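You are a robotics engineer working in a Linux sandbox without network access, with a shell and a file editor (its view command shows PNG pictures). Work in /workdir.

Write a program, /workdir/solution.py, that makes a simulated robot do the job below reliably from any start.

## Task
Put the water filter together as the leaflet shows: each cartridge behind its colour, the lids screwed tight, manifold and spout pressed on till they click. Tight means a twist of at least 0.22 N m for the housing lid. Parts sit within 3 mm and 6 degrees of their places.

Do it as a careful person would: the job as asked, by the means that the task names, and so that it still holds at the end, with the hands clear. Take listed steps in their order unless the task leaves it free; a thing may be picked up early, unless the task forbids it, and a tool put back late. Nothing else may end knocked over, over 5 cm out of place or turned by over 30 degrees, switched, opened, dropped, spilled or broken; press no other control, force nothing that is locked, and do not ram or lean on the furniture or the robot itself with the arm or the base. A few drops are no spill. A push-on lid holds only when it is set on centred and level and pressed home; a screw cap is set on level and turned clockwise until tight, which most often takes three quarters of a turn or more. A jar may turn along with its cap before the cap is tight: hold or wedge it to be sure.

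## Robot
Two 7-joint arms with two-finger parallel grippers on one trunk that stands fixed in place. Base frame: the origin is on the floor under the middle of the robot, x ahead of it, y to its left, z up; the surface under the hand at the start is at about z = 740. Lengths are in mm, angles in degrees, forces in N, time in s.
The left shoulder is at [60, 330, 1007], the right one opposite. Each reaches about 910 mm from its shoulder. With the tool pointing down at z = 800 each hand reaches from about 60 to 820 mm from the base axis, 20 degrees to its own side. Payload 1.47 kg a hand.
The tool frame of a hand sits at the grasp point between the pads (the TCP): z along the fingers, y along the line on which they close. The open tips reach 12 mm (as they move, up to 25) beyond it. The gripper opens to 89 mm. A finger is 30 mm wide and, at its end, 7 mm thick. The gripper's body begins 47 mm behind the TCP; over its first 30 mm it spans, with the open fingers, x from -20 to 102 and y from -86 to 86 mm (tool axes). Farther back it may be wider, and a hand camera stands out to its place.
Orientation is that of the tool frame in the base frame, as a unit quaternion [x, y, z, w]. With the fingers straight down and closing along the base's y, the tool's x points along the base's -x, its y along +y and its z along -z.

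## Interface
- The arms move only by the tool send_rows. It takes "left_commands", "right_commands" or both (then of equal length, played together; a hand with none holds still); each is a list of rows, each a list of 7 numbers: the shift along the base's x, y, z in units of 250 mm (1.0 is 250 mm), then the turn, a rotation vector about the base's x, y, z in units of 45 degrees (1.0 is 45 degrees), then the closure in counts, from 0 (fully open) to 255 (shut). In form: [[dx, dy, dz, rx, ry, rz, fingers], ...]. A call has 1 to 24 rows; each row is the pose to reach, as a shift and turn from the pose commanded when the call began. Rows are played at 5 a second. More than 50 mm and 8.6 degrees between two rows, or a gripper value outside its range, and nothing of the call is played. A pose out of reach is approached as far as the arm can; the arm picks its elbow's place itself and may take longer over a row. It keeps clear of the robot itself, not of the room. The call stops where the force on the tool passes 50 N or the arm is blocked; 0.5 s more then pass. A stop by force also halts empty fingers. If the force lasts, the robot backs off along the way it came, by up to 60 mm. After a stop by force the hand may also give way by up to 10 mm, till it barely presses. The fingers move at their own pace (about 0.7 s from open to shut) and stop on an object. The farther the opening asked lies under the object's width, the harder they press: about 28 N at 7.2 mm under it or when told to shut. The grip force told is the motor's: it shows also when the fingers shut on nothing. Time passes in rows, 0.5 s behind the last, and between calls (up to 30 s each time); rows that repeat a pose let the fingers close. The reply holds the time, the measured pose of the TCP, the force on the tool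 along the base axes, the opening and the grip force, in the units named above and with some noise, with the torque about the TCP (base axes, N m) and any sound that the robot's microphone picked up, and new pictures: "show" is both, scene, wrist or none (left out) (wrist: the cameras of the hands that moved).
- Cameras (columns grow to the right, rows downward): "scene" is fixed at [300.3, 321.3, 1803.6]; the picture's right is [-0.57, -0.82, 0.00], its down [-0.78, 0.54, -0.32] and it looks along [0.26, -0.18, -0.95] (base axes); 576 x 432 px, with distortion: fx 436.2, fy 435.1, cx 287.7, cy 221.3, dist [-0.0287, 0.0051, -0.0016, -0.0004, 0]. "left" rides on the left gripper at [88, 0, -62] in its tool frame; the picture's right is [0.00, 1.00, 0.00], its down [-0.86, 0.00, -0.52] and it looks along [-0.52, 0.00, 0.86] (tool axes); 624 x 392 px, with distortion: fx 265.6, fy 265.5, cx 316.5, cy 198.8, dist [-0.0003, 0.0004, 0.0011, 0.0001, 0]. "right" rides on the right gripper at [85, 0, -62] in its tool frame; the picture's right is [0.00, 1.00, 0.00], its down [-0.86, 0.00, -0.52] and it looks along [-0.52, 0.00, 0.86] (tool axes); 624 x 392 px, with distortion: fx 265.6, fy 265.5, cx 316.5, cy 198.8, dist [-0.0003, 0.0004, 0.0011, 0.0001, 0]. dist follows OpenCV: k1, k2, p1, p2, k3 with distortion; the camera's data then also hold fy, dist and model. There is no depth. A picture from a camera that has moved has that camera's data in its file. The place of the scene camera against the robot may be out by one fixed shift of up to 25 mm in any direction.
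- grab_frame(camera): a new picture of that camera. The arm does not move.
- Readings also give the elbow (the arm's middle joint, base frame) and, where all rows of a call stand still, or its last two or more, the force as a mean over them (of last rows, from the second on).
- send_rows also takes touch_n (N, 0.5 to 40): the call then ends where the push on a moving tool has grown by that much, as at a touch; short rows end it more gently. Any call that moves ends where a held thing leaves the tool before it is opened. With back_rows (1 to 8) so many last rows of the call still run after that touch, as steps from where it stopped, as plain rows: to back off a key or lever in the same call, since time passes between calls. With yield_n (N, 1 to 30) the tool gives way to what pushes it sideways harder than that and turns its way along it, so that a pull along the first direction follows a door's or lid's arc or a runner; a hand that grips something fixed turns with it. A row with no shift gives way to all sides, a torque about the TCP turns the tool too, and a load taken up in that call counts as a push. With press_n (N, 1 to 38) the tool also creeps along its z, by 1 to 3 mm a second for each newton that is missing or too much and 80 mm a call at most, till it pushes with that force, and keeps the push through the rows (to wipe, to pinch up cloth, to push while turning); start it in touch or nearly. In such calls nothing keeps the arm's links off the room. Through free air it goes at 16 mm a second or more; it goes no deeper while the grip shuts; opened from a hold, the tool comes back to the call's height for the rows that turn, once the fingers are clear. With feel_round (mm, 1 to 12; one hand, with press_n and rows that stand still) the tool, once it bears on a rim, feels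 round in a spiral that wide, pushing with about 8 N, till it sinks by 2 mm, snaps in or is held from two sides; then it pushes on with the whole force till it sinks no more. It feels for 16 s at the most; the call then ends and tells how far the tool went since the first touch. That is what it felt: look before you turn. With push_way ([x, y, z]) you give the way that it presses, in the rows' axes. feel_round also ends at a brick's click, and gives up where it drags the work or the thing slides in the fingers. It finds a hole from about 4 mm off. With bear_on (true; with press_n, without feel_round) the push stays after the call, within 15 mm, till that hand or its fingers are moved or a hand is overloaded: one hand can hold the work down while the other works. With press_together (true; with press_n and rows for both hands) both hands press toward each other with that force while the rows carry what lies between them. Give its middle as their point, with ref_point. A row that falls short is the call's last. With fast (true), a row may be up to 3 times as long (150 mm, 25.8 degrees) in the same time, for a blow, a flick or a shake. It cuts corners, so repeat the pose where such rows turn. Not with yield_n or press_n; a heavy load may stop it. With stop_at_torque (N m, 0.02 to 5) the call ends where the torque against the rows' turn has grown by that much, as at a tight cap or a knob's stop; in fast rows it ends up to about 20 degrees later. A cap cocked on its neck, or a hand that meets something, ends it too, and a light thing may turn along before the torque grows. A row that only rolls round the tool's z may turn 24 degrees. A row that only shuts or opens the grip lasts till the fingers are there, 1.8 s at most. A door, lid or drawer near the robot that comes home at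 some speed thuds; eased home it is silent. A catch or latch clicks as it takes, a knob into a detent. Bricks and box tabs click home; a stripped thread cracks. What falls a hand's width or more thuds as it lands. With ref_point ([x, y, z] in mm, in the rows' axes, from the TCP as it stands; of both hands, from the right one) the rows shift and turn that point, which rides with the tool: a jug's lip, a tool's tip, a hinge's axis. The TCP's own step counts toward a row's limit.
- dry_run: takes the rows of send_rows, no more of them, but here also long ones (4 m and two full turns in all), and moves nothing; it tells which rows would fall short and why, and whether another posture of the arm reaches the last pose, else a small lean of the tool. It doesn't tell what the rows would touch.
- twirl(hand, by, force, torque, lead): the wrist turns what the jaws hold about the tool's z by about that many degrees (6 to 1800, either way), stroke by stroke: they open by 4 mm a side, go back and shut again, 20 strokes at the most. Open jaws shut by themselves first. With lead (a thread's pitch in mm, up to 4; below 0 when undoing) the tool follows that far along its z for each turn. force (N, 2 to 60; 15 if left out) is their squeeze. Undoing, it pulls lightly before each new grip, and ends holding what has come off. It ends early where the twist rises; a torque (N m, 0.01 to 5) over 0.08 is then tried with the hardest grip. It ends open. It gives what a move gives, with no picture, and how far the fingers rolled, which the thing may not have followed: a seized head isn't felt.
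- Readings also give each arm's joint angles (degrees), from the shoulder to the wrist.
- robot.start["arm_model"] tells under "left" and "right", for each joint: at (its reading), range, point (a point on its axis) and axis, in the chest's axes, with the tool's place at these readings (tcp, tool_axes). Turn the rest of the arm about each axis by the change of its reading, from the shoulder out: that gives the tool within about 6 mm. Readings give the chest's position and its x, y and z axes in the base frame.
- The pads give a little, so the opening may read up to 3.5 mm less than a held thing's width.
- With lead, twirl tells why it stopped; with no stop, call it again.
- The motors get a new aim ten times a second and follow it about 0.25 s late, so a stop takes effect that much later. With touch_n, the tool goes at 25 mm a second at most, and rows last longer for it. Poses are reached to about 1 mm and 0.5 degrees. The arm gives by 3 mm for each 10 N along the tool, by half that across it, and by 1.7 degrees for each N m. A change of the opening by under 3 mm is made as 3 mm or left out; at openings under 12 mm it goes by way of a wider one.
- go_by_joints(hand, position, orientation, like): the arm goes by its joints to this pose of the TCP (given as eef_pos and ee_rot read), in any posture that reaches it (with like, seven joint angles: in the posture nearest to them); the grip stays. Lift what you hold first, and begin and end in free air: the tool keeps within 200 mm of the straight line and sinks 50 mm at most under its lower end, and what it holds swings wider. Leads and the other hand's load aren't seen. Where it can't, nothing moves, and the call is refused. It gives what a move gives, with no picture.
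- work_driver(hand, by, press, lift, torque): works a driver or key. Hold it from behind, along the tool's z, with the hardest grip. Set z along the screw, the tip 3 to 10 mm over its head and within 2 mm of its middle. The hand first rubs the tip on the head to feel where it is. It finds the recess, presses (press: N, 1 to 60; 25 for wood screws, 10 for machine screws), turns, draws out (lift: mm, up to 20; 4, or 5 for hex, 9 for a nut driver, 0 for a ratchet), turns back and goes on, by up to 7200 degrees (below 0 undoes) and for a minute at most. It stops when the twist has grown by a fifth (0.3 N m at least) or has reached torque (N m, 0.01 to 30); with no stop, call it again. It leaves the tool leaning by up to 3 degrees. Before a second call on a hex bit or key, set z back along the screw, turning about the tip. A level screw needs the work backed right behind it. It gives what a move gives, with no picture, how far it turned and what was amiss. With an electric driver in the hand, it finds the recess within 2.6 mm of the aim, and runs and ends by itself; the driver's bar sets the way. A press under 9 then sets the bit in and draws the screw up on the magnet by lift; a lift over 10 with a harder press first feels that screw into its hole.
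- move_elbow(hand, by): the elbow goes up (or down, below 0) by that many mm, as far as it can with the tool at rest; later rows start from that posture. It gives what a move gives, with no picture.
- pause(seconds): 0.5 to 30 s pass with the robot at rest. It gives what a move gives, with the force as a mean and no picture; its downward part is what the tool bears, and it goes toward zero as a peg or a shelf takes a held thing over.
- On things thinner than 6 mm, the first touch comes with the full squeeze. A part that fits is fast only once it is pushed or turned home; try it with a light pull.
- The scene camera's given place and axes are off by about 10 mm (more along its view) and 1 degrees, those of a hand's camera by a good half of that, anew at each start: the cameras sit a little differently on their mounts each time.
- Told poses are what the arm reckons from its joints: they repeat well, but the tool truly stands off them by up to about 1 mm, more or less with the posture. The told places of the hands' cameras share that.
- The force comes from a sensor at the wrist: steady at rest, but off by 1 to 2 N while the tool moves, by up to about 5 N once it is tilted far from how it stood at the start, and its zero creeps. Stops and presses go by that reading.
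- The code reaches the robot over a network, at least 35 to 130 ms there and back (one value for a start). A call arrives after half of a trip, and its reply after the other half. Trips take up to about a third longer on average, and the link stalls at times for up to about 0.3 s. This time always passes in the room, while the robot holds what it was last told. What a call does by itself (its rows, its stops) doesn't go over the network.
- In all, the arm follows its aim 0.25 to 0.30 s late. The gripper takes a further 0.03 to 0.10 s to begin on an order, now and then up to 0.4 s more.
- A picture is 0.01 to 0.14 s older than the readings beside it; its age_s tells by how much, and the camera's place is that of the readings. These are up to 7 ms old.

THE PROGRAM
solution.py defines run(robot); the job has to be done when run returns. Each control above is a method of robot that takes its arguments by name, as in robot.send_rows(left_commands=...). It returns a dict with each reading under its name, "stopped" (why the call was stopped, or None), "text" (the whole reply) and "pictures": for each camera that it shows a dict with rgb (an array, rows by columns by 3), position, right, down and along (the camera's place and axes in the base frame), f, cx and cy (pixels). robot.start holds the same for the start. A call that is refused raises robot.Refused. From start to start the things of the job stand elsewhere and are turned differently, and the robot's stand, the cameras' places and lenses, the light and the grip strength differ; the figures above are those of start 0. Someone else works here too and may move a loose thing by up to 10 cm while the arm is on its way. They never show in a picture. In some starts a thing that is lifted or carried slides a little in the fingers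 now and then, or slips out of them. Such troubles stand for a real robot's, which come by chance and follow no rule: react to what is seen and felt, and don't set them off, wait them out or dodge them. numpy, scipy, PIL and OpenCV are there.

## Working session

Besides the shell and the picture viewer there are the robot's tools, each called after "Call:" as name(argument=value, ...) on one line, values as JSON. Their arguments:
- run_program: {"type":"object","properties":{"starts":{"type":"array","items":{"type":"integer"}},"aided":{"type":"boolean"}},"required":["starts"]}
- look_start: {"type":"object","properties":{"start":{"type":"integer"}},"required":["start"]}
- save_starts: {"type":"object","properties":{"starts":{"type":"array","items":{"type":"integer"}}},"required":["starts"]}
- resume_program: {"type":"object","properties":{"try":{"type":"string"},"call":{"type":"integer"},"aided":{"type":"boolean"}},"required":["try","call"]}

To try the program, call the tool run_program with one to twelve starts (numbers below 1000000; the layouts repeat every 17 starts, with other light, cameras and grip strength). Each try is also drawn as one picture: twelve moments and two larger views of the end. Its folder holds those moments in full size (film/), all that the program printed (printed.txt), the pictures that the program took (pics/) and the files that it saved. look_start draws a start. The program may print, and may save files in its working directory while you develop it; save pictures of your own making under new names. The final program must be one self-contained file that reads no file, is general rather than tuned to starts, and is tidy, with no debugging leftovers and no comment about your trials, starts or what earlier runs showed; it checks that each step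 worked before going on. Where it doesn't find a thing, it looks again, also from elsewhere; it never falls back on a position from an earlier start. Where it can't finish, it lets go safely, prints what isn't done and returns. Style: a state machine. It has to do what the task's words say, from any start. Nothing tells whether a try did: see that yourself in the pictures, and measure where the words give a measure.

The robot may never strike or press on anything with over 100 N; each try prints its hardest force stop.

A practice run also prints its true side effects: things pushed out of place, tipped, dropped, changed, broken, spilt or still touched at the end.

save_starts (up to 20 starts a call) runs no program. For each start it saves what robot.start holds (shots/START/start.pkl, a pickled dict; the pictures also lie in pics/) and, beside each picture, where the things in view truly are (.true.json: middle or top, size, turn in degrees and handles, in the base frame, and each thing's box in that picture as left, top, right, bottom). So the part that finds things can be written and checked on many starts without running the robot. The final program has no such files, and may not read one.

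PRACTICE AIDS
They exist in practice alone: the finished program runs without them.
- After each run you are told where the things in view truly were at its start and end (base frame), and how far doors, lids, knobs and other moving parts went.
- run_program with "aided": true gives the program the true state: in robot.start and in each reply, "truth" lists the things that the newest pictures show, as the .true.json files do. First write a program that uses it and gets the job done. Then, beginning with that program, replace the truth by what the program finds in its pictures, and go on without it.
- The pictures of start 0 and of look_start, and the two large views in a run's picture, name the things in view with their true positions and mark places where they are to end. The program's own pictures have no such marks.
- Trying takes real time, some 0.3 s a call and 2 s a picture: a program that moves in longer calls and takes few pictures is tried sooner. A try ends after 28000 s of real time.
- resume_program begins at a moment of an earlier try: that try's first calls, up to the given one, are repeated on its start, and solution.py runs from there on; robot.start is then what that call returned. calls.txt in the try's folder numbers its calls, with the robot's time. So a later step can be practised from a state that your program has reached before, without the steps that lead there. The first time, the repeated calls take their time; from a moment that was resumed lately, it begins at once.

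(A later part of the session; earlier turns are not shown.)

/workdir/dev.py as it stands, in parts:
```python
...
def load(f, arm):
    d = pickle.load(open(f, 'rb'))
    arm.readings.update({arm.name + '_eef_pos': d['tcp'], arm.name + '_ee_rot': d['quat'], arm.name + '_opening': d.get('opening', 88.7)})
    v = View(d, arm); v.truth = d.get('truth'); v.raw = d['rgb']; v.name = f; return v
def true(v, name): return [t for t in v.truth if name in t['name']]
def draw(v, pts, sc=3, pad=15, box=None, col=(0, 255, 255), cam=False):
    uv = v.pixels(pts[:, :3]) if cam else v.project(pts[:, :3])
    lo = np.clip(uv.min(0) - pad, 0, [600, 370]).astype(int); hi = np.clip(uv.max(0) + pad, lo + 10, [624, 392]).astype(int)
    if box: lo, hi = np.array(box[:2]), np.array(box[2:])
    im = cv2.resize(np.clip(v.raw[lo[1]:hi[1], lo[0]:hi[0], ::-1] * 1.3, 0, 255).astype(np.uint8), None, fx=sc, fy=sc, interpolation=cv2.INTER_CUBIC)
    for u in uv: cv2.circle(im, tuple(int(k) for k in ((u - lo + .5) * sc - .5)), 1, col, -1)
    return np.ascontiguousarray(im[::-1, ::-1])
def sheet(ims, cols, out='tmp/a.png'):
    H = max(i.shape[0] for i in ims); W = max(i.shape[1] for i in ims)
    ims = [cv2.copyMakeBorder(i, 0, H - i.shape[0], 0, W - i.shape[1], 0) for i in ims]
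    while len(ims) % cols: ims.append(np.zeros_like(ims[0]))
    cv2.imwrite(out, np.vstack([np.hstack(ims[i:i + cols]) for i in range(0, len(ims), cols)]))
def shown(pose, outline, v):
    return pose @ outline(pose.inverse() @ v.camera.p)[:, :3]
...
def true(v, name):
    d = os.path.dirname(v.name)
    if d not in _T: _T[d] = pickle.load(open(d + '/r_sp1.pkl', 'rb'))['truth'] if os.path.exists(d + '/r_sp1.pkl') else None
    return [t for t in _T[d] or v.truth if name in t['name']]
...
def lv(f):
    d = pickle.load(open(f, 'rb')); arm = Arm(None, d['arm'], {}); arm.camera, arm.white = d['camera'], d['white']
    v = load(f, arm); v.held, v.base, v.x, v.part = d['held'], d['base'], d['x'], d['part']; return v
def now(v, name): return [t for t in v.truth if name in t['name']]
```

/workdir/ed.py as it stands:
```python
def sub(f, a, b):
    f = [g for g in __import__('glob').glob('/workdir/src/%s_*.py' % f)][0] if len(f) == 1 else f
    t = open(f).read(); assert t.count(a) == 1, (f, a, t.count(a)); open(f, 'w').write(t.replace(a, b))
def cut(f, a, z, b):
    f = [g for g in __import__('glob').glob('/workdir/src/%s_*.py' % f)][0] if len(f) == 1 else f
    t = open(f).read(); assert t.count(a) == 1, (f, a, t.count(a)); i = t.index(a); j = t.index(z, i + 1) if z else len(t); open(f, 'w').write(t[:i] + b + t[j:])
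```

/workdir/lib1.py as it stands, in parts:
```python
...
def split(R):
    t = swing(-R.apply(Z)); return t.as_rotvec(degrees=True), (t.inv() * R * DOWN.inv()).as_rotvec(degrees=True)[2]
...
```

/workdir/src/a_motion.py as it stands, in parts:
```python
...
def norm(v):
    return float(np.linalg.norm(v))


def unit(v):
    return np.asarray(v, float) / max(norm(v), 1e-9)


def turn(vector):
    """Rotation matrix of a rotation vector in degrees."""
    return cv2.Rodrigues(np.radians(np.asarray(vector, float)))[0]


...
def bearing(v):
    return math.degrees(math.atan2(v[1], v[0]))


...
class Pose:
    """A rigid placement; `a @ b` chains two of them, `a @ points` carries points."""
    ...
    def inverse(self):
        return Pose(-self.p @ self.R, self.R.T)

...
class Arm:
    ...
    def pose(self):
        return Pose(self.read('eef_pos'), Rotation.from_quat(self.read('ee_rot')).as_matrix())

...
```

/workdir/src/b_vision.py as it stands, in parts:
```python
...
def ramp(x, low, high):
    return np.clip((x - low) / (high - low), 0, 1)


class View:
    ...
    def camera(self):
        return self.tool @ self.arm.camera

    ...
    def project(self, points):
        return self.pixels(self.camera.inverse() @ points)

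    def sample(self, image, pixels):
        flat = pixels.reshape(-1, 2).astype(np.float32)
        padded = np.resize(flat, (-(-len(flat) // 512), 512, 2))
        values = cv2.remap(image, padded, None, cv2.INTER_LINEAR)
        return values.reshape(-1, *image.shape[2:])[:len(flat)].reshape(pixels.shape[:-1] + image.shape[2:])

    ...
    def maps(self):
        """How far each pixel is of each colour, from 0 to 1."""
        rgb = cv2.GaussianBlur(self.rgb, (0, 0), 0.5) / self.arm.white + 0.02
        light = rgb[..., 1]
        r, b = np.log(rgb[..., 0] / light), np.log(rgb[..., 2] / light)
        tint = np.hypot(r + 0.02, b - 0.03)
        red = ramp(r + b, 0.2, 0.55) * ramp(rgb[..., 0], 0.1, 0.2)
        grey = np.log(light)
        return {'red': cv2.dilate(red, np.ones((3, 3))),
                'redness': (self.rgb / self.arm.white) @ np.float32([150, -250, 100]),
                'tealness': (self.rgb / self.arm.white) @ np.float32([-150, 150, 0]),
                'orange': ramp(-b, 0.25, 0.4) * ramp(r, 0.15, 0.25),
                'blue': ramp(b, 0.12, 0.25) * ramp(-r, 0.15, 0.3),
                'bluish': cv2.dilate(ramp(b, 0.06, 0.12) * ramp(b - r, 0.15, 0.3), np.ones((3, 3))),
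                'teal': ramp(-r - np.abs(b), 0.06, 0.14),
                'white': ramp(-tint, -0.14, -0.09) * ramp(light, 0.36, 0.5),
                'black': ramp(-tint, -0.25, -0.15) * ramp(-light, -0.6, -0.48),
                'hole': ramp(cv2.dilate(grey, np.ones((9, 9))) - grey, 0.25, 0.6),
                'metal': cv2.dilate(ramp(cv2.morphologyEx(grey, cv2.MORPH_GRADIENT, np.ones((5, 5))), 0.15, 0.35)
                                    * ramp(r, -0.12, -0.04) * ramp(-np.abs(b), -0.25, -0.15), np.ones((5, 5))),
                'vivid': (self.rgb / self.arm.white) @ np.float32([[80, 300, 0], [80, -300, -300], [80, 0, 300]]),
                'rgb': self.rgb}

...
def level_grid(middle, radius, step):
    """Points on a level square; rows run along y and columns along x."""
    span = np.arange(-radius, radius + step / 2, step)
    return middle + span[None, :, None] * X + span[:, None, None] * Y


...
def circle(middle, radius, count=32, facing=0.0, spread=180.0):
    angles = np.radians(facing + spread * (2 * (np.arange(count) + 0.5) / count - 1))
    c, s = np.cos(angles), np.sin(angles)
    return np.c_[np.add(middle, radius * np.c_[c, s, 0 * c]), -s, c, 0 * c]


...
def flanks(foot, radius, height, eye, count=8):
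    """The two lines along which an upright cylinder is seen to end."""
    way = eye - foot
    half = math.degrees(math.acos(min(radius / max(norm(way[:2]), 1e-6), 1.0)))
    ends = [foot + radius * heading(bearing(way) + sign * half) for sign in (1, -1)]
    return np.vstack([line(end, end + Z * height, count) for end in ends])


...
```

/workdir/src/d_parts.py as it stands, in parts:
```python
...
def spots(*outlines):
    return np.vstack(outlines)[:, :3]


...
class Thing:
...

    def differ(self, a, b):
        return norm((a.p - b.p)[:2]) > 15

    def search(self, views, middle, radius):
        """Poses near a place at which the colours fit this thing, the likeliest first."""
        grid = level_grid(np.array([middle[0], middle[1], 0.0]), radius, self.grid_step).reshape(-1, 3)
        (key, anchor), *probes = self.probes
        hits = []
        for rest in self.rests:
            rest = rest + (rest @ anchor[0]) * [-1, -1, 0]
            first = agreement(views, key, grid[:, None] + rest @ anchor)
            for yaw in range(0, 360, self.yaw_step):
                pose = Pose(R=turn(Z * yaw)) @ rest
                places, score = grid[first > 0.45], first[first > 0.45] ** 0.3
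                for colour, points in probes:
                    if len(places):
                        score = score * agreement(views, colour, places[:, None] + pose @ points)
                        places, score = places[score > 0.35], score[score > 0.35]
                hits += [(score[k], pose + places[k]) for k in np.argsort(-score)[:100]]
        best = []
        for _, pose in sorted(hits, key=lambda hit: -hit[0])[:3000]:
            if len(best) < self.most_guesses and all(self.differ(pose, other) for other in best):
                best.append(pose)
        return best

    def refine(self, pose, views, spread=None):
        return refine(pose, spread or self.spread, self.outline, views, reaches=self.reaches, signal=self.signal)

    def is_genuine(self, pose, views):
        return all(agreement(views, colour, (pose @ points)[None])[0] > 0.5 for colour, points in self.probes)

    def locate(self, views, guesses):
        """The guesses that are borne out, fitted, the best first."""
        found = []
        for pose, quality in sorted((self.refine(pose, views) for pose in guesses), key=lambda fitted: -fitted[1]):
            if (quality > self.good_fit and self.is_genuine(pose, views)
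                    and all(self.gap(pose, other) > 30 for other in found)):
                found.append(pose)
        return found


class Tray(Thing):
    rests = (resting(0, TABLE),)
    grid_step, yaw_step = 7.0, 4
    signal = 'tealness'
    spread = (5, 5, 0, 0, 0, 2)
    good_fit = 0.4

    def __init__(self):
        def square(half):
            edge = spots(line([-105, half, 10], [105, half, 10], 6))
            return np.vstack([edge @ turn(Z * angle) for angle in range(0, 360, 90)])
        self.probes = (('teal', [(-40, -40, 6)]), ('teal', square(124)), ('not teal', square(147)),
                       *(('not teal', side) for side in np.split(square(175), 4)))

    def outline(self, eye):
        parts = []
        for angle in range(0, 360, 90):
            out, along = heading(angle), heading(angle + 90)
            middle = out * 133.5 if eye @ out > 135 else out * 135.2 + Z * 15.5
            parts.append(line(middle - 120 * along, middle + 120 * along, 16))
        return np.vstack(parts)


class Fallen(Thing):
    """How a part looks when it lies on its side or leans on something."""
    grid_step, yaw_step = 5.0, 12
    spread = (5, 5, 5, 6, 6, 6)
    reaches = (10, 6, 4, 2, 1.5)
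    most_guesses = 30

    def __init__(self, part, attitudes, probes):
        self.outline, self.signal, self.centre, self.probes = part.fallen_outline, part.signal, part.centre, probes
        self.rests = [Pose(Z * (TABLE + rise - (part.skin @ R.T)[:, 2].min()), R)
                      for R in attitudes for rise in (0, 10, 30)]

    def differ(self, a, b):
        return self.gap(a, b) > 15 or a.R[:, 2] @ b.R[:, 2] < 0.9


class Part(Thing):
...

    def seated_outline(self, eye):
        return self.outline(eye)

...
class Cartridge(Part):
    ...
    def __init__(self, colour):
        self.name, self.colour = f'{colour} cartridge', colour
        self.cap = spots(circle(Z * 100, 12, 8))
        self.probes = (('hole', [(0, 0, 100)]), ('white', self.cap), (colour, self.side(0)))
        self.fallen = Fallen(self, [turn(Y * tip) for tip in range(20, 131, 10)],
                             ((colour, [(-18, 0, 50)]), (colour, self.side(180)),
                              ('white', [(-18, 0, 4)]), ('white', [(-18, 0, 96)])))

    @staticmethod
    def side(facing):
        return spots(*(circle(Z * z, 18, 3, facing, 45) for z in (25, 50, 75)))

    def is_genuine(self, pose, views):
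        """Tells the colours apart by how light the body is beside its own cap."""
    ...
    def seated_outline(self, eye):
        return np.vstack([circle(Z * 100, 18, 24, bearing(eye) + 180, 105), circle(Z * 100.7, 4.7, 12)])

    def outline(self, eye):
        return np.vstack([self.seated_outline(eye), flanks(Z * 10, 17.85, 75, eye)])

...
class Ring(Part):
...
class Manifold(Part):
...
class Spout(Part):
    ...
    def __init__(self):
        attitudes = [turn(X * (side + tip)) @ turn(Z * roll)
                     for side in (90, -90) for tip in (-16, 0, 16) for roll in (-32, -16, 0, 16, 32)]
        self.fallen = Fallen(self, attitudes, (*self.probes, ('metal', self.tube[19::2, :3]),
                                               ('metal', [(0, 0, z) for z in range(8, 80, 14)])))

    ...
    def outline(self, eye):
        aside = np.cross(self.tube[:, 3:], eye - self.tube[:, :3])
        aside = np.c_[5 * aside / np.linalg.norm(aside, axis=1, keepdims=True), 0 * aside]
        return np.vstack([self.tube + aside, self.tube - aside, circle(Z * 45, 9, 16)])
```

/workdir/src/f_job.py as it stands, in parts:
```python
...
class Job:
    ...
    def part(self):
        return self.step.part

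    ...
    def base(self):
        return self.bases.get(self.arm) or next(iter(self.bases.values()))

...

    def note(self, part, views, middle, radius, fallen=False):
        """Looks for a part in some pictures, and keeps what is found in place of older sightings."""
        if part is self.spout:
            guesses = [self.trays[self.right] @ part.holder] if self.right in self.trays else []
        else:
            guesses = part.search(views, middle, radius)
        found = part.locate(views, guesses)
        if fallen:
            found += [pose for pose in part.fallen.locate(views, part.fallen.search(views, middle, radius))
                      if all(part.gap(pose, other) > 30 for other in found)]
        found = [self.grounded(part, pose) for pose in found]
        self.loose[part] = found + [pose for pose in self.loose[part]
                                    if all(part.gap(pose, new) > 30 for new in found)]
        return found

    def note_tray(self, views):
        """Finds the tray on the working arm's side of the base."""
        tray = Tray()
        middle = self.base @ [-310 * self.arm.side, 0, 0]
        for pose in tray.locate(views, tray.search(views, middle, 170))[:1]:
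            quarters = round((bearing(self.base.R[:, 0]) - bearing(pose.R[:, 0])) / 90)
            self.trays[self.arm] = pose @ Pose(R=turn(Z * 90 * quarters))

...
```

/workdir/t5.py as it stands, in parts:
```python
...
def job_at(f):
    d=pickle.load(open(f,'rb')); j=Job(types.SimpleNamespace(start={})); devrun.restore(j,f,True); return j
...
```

```bash
cd /workdir && python - <<'E'
from ed import *
cut('d','''    def is_genuine(self, pose, views):
        """Tells the colours apart''',"    def seated_outline(self, eye):\n        return np.vstack([circle(Z * 100, 18, 24",'''    def is_genuine(self, pose, views):
        """Tells the colours apart by the body beside its own cap, and the top from the foot by its hole."""
        shades, holes = [], 0
        for view in views:
            eye = pose.inverse() @ view.camera.p
            cap, body = (view.project(pose @ points) for points in
                         (spots(circle(Z * 96, 18, 5, bearing(eye), 40)), self.side(bearing(eye))))
            if view.sample(view.clear, cap).min() > 0.5 and view.sample(view.clear, body).mean() > 0.6:
                shades.append(np.median(view.sample(view.rgb, body), 0) / np.median(view.sample(view.rgb, cap), 0))
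            for end, way in ((100, 1), (0, -1)):
                at = view.project(pose @ [(0, 0, end)])
                if way * unit(eye - Z * end)[2] > 0.25 and view.sample(view.clear, at)[0] > 0.5:
                    holes += way * (view.sample(view.maps['hole'], at)[0] - 0.4)
        if not shades or holes < 0:
            return False
        red, green, blue = np.median(shades, 0)
        return self.colour == ('orange' if red > 1.5 * blue else 'white' if green > 0.73 else 'black')

''')
sub('d',"""        self.cap = spots(circle(Z * 100, 12, 8))
""","")
sub('d',"('white', self.cap)","('white', spots(circle(Z * 100, 12, 8)))")
sub('d',"circle(Z * z, 18, 3, facing, 45) for z in (25, 50, 75)","circle(Z * z, 18, 3, facing, 45) for z in (30, 52, 75)")
sub('b',"ramp(-light, -0.6, -0.48)","ramp(-light, -0.7, -0.58)")
sub('d',"""    def __init__(self, part, attitudes, probes):
        self.outline, self.signal, self.centre, self.probes = part.fallen_outline, part.signal, part.centre, probes
""","""    def __init__(self, part, attitudes, probes, is_genuine=None):
        self.outline, self.signal, self.centre, self.probes = part.fallen_outline, part.signal, part.centre, probes
        self.is_genuine = is_genuine or self.is_genuine
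""")
sub('d',"('white', [(-18, 0, 96)])))","('white', [(-18, 0, 96)])), self.is_genuine)")
E
cat > t9.py <<'E'
from dev import *
P={'white':(Cartridge('white'),'sediment'),'black':(Cartridge('black'),'carbon'),'orange':(Cartridge('orange'),'mineral'),'lid':(Lid(),'housing lid'),'spout':(Spout(),'spout'),'sealing':(Ring(),'ring'),'manifold':(Manifold(),'manifold')}
def groups(pat):
    for j in sorted(glob.glob(f'runs/{pat}/j*_seek.pk')):
        d=os.path.dirname(j); n=int(j.split('/j')[1][:4])
        nxt=min([m for g in glob.glob(d+'/j*.pk') if (m:=int(g.split('/j')[1][:4]))>n],default=9999)
        fs=[f for f in sorted(glob.glob(d+'/v*_seek_*')) if n<int(f.split('/v')[1][:4])<=nxt][-4:]
        if len(fs)==4: yield j,[lv(f) for f in fs],P[fs[0].split('_')[-1][:-4]]
if __name__=='__main__':
  import sys
  for j,vs,(p,key) in groups(sys.argv[1]):
    if len(sys.argv)>2 and key[:4] not in sys.argv[2:]: continue
    T={tuple(t['centre']):t for v in vs for t in now(v,key) if t['tilt']>5 and t['centre'][2]>700}
    mid=np.mean([v.tool.p for v in vs],0); t0=time.time(); G=p.fallen.search(vs,mid,250); t1=time.time()
    c0={'lid':[0,0,26.5],'spout':[33,0,49.3],'manifold':[0,0,21]}.get(p.name,p.centre)
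    def err(q): return min([round(norm(q@c0-c)) for c in T],default=-1)
    R=sorted((p.fallen.refine(g,vs) for g in G),key=lambda r:-r[1])
    print(j[5:],key,[(t['centre'],t['tilt']) for t in T.values()],f'{t1-t0:.0f}+{time.time()-t1:.0f}s',len(G),'guess err',[err(g) for g in G[:12]])
    print('    ',[(round(float(q),2),err(g),round(g.tilt),int(p.fallen.is_genuine(g,vs))) for g,q in R[:7]])
E
python t9.py '037_*' sedi carb spou
```

```text
037_start1/j0212_seek.pk spout [([555.0, -184.0, 763.0], 73)] 11+1s 30 guess err [313, 302, 302, 274, 334, 274, 362, 292, 265, 294, 346, 301]
     [(0.63, 271, 107, 0), (0.59, 285, 101, 1), (0.54, 303, 72, 1), (0.51, 298, 90, 1), (0.48, 283, 108, 1), (0.48, 304, 101, 1), (0.47, 360, 73, 1)]
037_start11/j0055_seek.pk sediment [([552.0, 372.0, 764.0], 90)] 11+1s 30 guess err [233, 172, 360, 252, 350, 336, 394, 362, 283, 370, 339, 384]
     [(0.56, 306, 14, 0), (0.43, 400, 19, 1), (0.41, 250, 24, 0), (0.4, 386, 17, 1), (0.37, 287, 19, 0), (0.37, 297, 20, 0), (0.36, 415, 23, 0)]
037_start12/j0186_seek.pk spout [([598.0, -148.0, 754.0], 93)] 9+1s 30 guess err [385, 300, 368, 325, 324, 316, 338, 274, 344, 329, 362, 318]
     [(0.59, 265, 69, 1), (0.56, 303, 108, 0), (0.56, 245, 72, 1), (0.53, 307, 88, 0), (0.52, 321, 73, 1), (0.5, 332, 66, 1), (0.49, 282, 80, 1)]
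037_start16/j0053_seek.pk sediment [([583.0, 239.0, 767.0], 100)] 9+1s 30 guess err [89, 289, 305, 274, 354, 341, 105, 272, 210, 326, 310, 366]
     [(0.39, 173, 15, 0), (0.36, 106, 20, 0), (0.36, 210, 22, 0), (0.33, 161, 19, 0), (0.33, 193, 15, 0), (0.32, 206, 17, 0), (0.28, 204, 27, 1)]
037_start16/j0445_seek.pk carbon [([656.0, -27.0, 758.0], 90)] 4+1s 30 guess err [543, 560, 569, 530, 543, 555, 557, 552, 504, 521, 533, 548]
     [(0.32, 556, 28, 0), (0.25, 514, 27, 0), (0.22, 518, 12, 1), (0.21, 520, 19, 0), (0.21, 560, 31, 0), (0.19, 540, 18, 0), (0.19, 555, 22, 0)]
037_start6/j0177_seek.pk spout [] 10+1s 30 guess err [-1, -1, -1, -1, -1, -1, -1, -1, -1, -1, -1, -1]
     [(0.51, -1, 70, 1), (0.48, -1, 75, 1), (0.48, -1, 75, 1), (0.48, -1, 69, 1), (0.46, -1, 71, 1), (0.44, -1, 89, 1), (0.43, -1, 67, 1)]
```

```bash
cd /workdir && python - <<'E'
from ed import *
cut('d',"    def search(self, views, middle, radius):","        (key, anchor), *probes",'''    def search(self, views, area):
        """Poses in an area at which the colours fit this thing, the likeliest first."""
        grid = area(self.grid_step)
''')
sub('d',"""        for _, pose in sorted(hits, key=lambda hit: -hit[0])[:3000]:
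            if len(best) < self.most_guesses and all(self.differ(pose, other) for other in best):
                best.append(pose)
        return best
""","""        for _, pose in sorted(hits, key=lambda hit: -hit[0])[:3000]:
            if len(best) < self.most_guesses and all(self.differ(pose, other) for other in best):
                best.append(pose)
        return best
""")
sub('d',"    most_guesses = 30\n","    most_guesses = 80\n")
sub('d',"""                             ((colour, [(-18, 0, 50)]), (colour, self.side(180)),
                              ('white', [(-18, 0, 4)]), ('white', [(-18, 0, 96)])), self.is_genuine)""",
"""                             ((colour, [(-18, 0, 50)]), (colour, self.side(180)),
                              ('not ' + colour, [(0, y, z) for y in (-30, 30) for z in (20, 50, 80)]),
                              ('white', [(-18, 0, 4), (-18, 0, 96)])), self.is_genuine)""")
sub('d',"""                                               ('metal', [(0, 0, z) for z in range(8, 80, 14)])))""",
"""                                               ('metal', [(0, 0, z) for z in range(8, 80, 14)]),
                                               ('not metal', [(35, 0, 65), (30, 0, 30), (50, 0, 45), (-22, 0, 60)])))""")
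sub('d',"""    def differ(self, a, b):
        return self.gap(a, b) > 15 or a.R[:, 2] @ b.R[:, 2] < 0.9
""","""    def differ(self, a, b):
        return np.abs(a.p - b.p).max() > 12 or a.R[:, 2] @ b.R[:, 2] < 0.92
""")
sub('f',"    def note(self, part, views, middle, radius, fallen=False):",'''    def area(self, middle, radius):
        """A square of the table, short of the leaflet, as a function that gives a grid of any step."""
        def grid(step):
            points = level_grid(np.array([middle[0], middle[1], 0.0]), radius, step).reshape(-1, 3)
            x, y, _ = (self.base.inverse() @ points).T
            return points[(y < np.where(np.abs(x) < 220, 235, 400)) & (y > -260)]
        return grid

    def note(self, part, views, middle, radius, fallen=False):''')
sub('f',"part.search(views, middle, radius)\n","part.search(views, self.area(middle, radius))\n")
sub('f',"""            found += [pose for pose in part.fallen.locate(views, part.fallen.search(views, middle, radius))
""","""            guesses = part.fallen.search(views, self.area(middle, radius))
            found += [pose for pose in part.fallen.locate(views, guesses)
""")
sub('f',"tray.search(views, middle, 170)","tray.search(views, self.area(middle, 170))")
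sub('t9.py',"G=p.fallen.search(vs,mid,250)","job=t5.job_at(j); G=p.fallen.search(vs,job.area(mid,250))")
sub('t9.py',"from dev import *","from dev import *\nimport t5")
E
cat t5.py | head -20; python t9.py '037_*' sedi carb spou; python - <<'E'
import glob,pickle,numpy as np
from dev import *
# where do things lie in the base frame?
Y_=[]
for f in glob.glob('shots/*/pics/*scene.true.json')+glob.glob('shots/*/*scene.true.json'):
    import json; T=json.load(open(f)); T=T if isinstance(T,list) else T.get('things',T)
    b=[t for t in T if 'filter base' in t['name']]
    if not b: continue
    B=Pose(b[0]['centre'],turn(Z*b[0]['yaw'])).inverse()
    Y_+=[(t['name'],*(B@t['centre'])[:2].round()) for t in T if 'base' not in t['name'] and 'tray' not in t['name']]
A=np.array([y[1:] for y in Y_ if 'leaf' not in y[0]]); print(A.min(0),A.max(0), A[abs(A[:,0])<240].max(0)); L=np.array([y[1:] for y in Y_ if 'leaf' in y[0]]); print(L)
E
```

```text
from dev import *
import devrun, types
def job_at(f):
    d=pickle.load(open(f,'rb')); j=Job(types.SimpleNamespace(start={})); devrun.restore(j,f,True); return j
if __name__=='__main__':
  ims=[]
  for r,pat in (('033_start10','j01[6-9]*_pick'),('033_start13','j02*_pick'),('033_start2','j01[5-6]*_pick')):
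    f=sorted(glob.glob(f'runs/{r}/{pat}.pk'))[-1]; j=job_at(f)
    for p in j.loose[j.ring]:
        print(r,p.p.round(),round(p.tilt),'high',round(bearing(-p.R[:,2])),'in tray',(j.trays[j.left].inverse()@p.p).round(),[ (lambda g:g and round(g[0]))(j.plan_grip(a,p)) for a in (j.left,j.right)])
    n=int(f.split('/j')[1][:4]); v=lv([g for g in sorted(glob.glob(f'runs/{r}/v*find_sealing.pkl')) if int(g.split('/v')[1][:4])<=n][-2]); ims.append(np.ascontiguousarray(v.raw[::-1,::-1,::-1]))
  sheet(ims,3)
037_start1/j0212_seek.pk spout [([555.0, -184.0, 763.0], 73)] 9+3s 80 guess err [269, 290, 260, 280, 291, 269, 289, 280, 255, 306, 264, 292]
     [(0.63, 279, 90, 1), (0.53, 261, 80, 0), (0.53, 262, 75, 1), (0.51, 271, 76, 1), (0.51, 255, 110, 1), (0.5, 278, 72, 0), (0.49, 265, 75, 1)]
037_start11/j0055_seek.pk sediment [([552.0, 372.0, 764.0], 90)] 12+4s 80 guess err [413, 351, 365, 379, 363, 395, 8, 13, 9, 6, 5, 13]
     [(0.97, 1, 90, 1), (0.97, 1, 91, 1), (0.97, 1, 90, 1), (0.97, 1, 90, 1), (0.85, 1, 89, 0), (0.85, 1, 89, 0), (0.7, 1, 92, 0)]
037_start12/j0186_seek.pk spout [([598.0, -148.0, 754.0], 93)] 8+3s 80 guess err [4, 7, 4, 271, 322, 312, 284, 271, 290, 14, 310, 360]
     [(0.56, 325, 75, 1), (0.52, 276, 73, 0), (0.47, 305, 74, 0), (0.47, 376, 89, 1), (0.45, 312, 71, 1), (0.45, 321, 71, 0), (0.45, 338, 76, 0)]
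037_start16/j0053_seek.pk sediment [([583.0, 239.0, 767.0], 100)] 10+4s 80 guess err [218, 206, 239, 239, 240, 262, 272, 262, 239, 197, 220, 247]
     [(0.96, 1, 101, 1), (0.95, 1, 101, 1), (0.95, 1, 101, 1), (0.95, 1, 101, 1), (0.95, 1, 100, 1), (0.95, 1, 100, 1), (0.93, 1, 100, 1)]
037_start16/j0445_seek.pk carbon [([656.0, -27.0, 758.0], 90)] 6+4s 80 guess err [554, 562, 535, 517, 526, 536, 555, 539, 563, 522, 540, 540]
     [(0.35, 532, 123, 0), (0.31, 503, 128, 0), (0.31, 515, 128, 0), (0.3, 562, 21, 1), (0.28, 491, 128, 0), (0.27, 488, 42, 0), (0.26, 483, 34, 0)]
037_start6/j0177_seek.pk spout [] 11+3s 80 guess err [-1, -1, -1, -1, -1, -1, -1, -1, -1, -1, -1, -1]
     [(0.5, -1, 73, 1), (0.5, -1, 74, 0), (0.43, -1, 72, 1), (0.38, -1, 75, 0), (0.38, -1, 72, 0), (0.37, -1, 91, 1), (0.36, -1, 105, 1)]
[-544. -180.] [411. 229.] [237. 128.]
[[ -3. 313.]
 [-23. 299.]
 [-43. 295.]
 [-35. 316.]
 [-12. 317.]
 [ 33. 270.]]
```

```bash
cd /workdir && python - <<'E'
from ed import *
sub('f',"np.where(np.abs(x) < 220, 235, 400)","np.where(np.abs(x) < 230, 185, 400)")
sub('d',"""        return np.vstack([self.tube + aside, self.tube - aside, circle(Z * 45, 9, 16)])
""","""        return np.vstack([self.tube + aside, self.tube - aside, circle(Z * 45, 9, 16)])

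    def fallen_outline(self, eye):
        return np.vstack([self.outline(eye)[:-16], flanks(Z * 16, 9, 26, eye, 8), flanks(Z * 2, 5, 8, eye, 3),
                          circle(Z * 45, 9, 4, bearing(eye), 70), circle(Z * 13, 9, 4, bearing(eye), 70),
                          circle(Z * 0, 5, 3, bearing(eye), 50)])
""")
from t9 import *
ims=[]
for j,vs,(p,key) in groups('037_start12'):
    p=Spout(); job=t5.job_at(j); t=now(vs[0],key)[0]
    G=p.fallen.search(vs,job.area(t['centre'],70))
    g,q=max((p.fallen.refine(g,vs) for g in G),key=lambda r:r[1]); print(q,g@[33,0,49.3],t)
    ims+=[draw(v,shown(g,p.fallen_outline,v),5,10) for v in vs]
sheet(ims,2)
E
```

```text
0.4608433734939759 [ 597.6 -147.8  754.2] {'name': 'swivel spout', 'centre': [598.0, -148.0, 754.0], 'size': [18.0, 84.0, 99.0], 'yaw': -60.0, 'tilt': 93, 'foot_top_z': [741.0, 766.0]}
```

View /workdir/tmp/a.png

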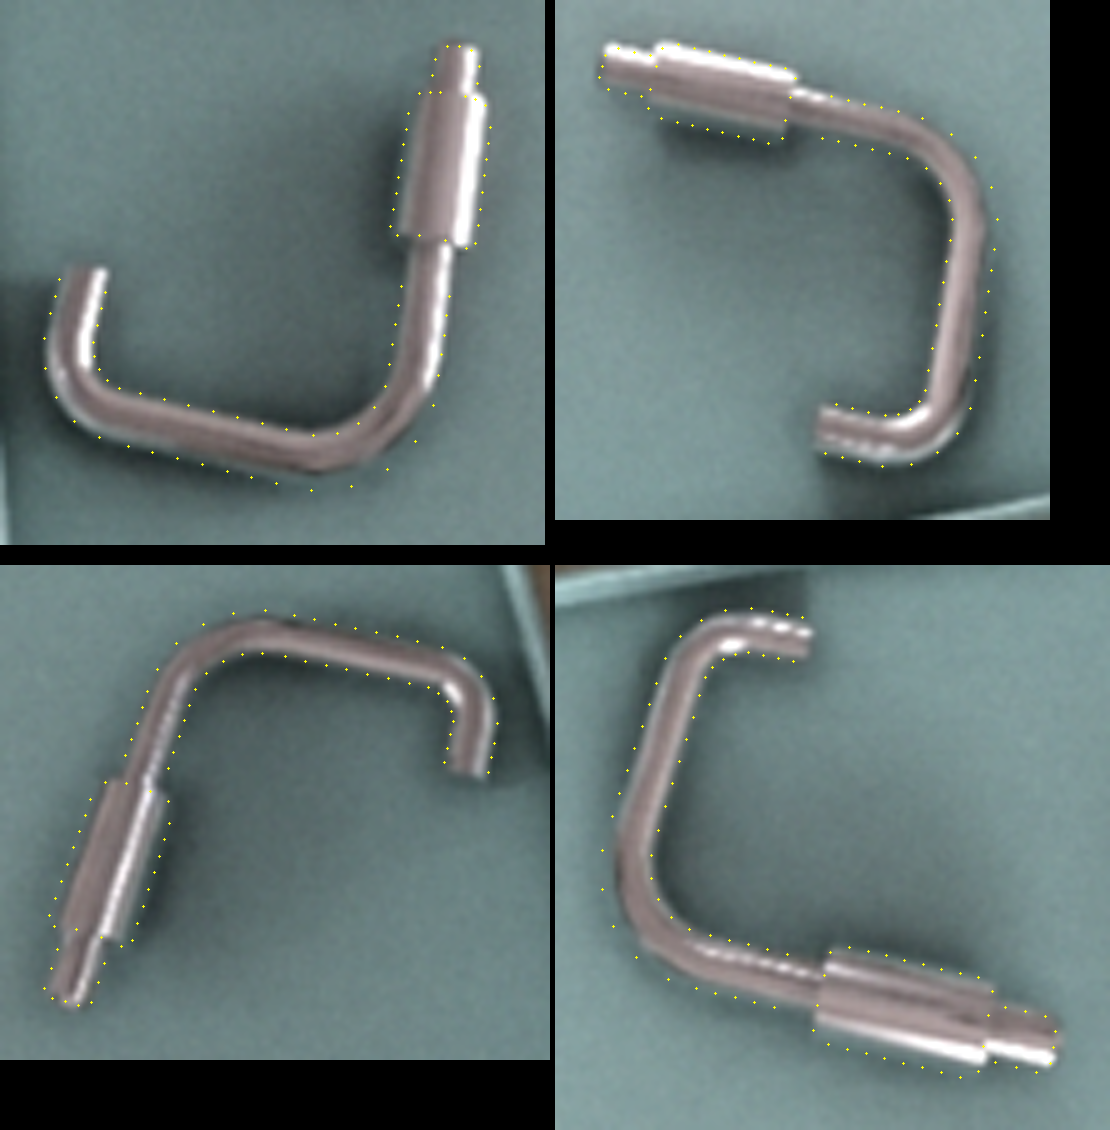

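```bash
cd /workdir && cat > /tmp/c.py <<'E'
import sys; sys.path.insert(0,'/workdir')
from t9 import *
for j,vs,(p,key) in groups('037_start12'):
    p=Spout(); job=t5.job_at(j); t=now(vs[0],key)[0]
    G=p.fallen.search(vs,job.area(t['centre'],70))
    g,q=max((p.fallen.refine(g,vs) for g in G),key=lambda r:r[1])
    ims=[]
    acc=0
    for v in vs:
        m=v.maps['tealness']; a=np.arange(-15,85,1/8); b=np.arange(104,-6,-1/8)
        P=g@(a[None,:,None]*X+b[:,None,None]*Z); acc=acc+cv2.remap(m,v.project(P).astype(np.float32),None,cv2.INTER_CUBIC)
    im=cv2.cvtColor(cv2.normalize(-acc,None,0,255,cv2.NORM_MINMAX).astype(np.uint8),cv2.COLOR_GRAY2BGR)
    for x in range(-10,85,10):
        cv2.putText(im,str(x),((x+15)*8-8,12),0,.4,(0,255,255))
        for z in range(0,104,10): cv2.drawMarker(im,((x+15)*8,(104-z)*8),(0,0,255),cv2.MARKER_CROSS,6); cv2.putText(im,str(z),(0,(104-z)*8+4),0,.4,(0,255,255))
    cv2.imwrite('tmp/a.png',im)
E
python /tmp/c.py
```

```text
(no output)
```

View /workdir/tmp/a.png

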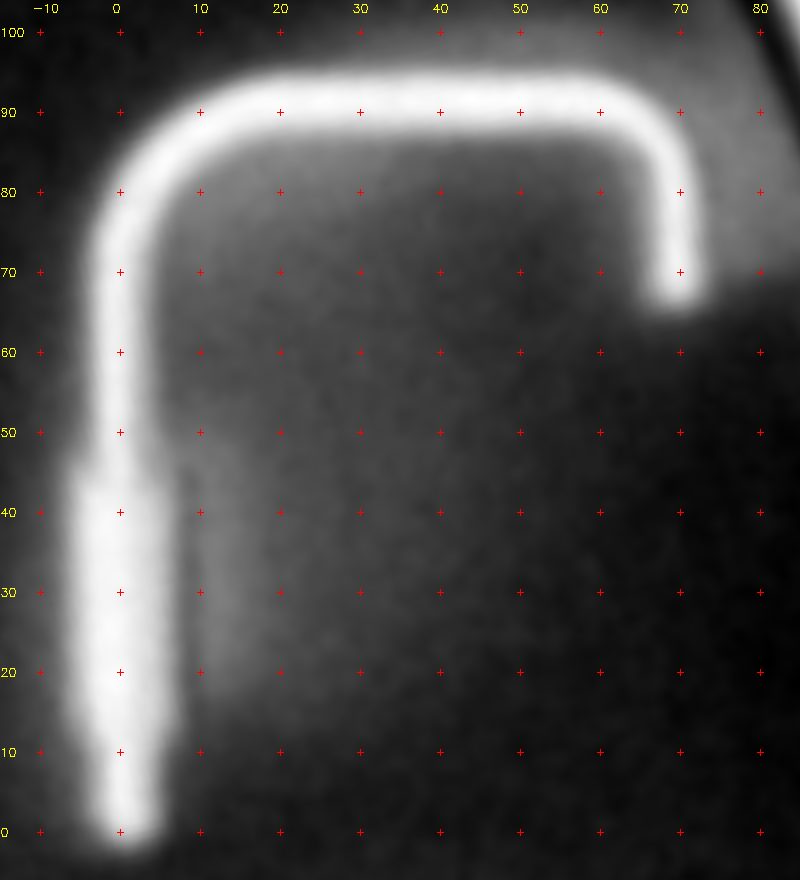

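```bash
cd /workdir && cat > /tmp/c.py <<'E'
import sys; sys.path.insert(0,'/workdir')
from t9 import *
p=Spout()
def ol(r,rc,rp,dz,up=False):
    tube=p.tube.copy(); tube[5:,2]+=dz*np.clip((tube[5:,2]-72)/20,0,1)
    def f(eye):
        a=np.cross(tube[:,3:],eye-tube[:,:3]); a=np.c_[r*a/np.linalg.norm(a,axis=1,keepdims=True),0*a]
        if up: return np.vstack([tube+a,tube-a,circle(Z*45,9,16)])
        return np.vstack([tube+a,tube-a,flanks(Z*16,rc,26,eye,8),flanks(Z*2,rp,8,eye,3),circle(Z*45,9,3,bearing(eye),60),circle(Z*0,5,3,bearing(eye),50)])
    return f
S=[]
for pat in ('037_start12','037_start1'):
  for j,vs,(_,key) in groups(pat):
    job=t5.job_at(j); t=now(vs[0],key)[0]
    G=p.fallen.search(vs,job.area(t['centre'],70))
    R=sorted((p.fallen.refine(g,vs) for g in G),key=lambda r:-r[1]); print(len(G),[(round(q,2),round(norm(g@[33,0,49.3]-t['centre']))) for g,q in R[:6]])
    g=min((g for g,q in R),key=lambda g:norm(g@[33,0,49.3]-t['centre'])); S.append((g,vs))
U=[]
for d in sorted(glob.glob('runs/035_start*')):
    J=pickle.load(open(sorted(glob.glob(d+'/j*_pick.pk'))[-1],'rb')); U.append((J['chosen'],[lv(f) for f in sorted(glob.glob(d+'/v*find_spout.pkl'))]))
for r,rc,dz in ((5,9,0),(4.5,8.5,0),(4.5,8.5,-.7),(4.1,8,0),(4.1,8,-.7),(3.7,7.5,-.7),(3.3,7,-.7)):
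    print(r,rc,dz,[round(float(refine(g,(3,)*6,ol(r,rc,r,dz),vs,signal='vivid')[1]),2) for g,vs in S],np.round([refine(g,p.spread,ol(r,rc,r,dz,1),vs,signal='vivid')[1] for g,vs in U],2))
E
python /tmp/c.py
```

```text
22 [(np.float64(0.46), 0), (np.float64(0.46), 1), (np.float64(0.46), 11), (np.float64(0.45), 2), (np.float64(0.42), 2), (np.float64(0.41), 7)]
80 [(np.float64(0.55), 1), (np.float64(0.55), 1), (np.float64(0.47), 6), (np.float64(0.46), 1), (np.float64(0.43), 8), (np.float64(0.41), 19)]
5 9 0 [0.45, 0.54] [0.7 0.5 0.6 0.6 0.5 0.5 0.5 0.6]
4.5 8.5 0 [0.6, 0.61] [0.6 0.6 0.6 0.5 0.5 0.5 0.6 0.6]
4.5 8.5 -0.7 [0.6, 0.63] [0.6 0.5 0.6 0.5 0.5 0.5 0.5 0.5]
4.1 8 0 [0.65, 0.58] [0.7 0.5 0.7 0.6 0.6 0.5 0.7 0.6]
4.1 8 -0.7 [0.62, 0.59] [0.6 0.5 0.6 0.6 0.6 0.5 0.7 0.7]
3.7 7.5 -0.7 [0.64, 0.59] [0.6 0.5 0.6 0.5 0.4 0.4 0.5 0.6]
3.3 7 -0.7 [0.57, 0.61] [0.6 0.5 0.5 0.5 0.5 0.4 0.5 0.5]
```

```bash
cd /workdir && ls && wc -l src/*.py
```

```text
__pycache__
ba.py
bm.py
build.py
collect.py
dev.py
devrun.py
dr.py
ed.py
fallback_036.py
final.py
fit0.py
geo.py
lib0.py
lib1.py
log.txt
main0.py
pics
rs.py
runs
shots
show.py
sm.sh
solution.py
src
start0
stub.sh
t.py
t2.py
t3.py
t4.py
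t5.py
t6.py
t7.py
t8.py
t9.py
tmp
  265 src/a_motion.py
  206 src/b_vision.py
   88 src/c_base.py
  441 src/d_parts.py
   60 src/e_plan.py
  702 src/f_job.py
 1762 total
```

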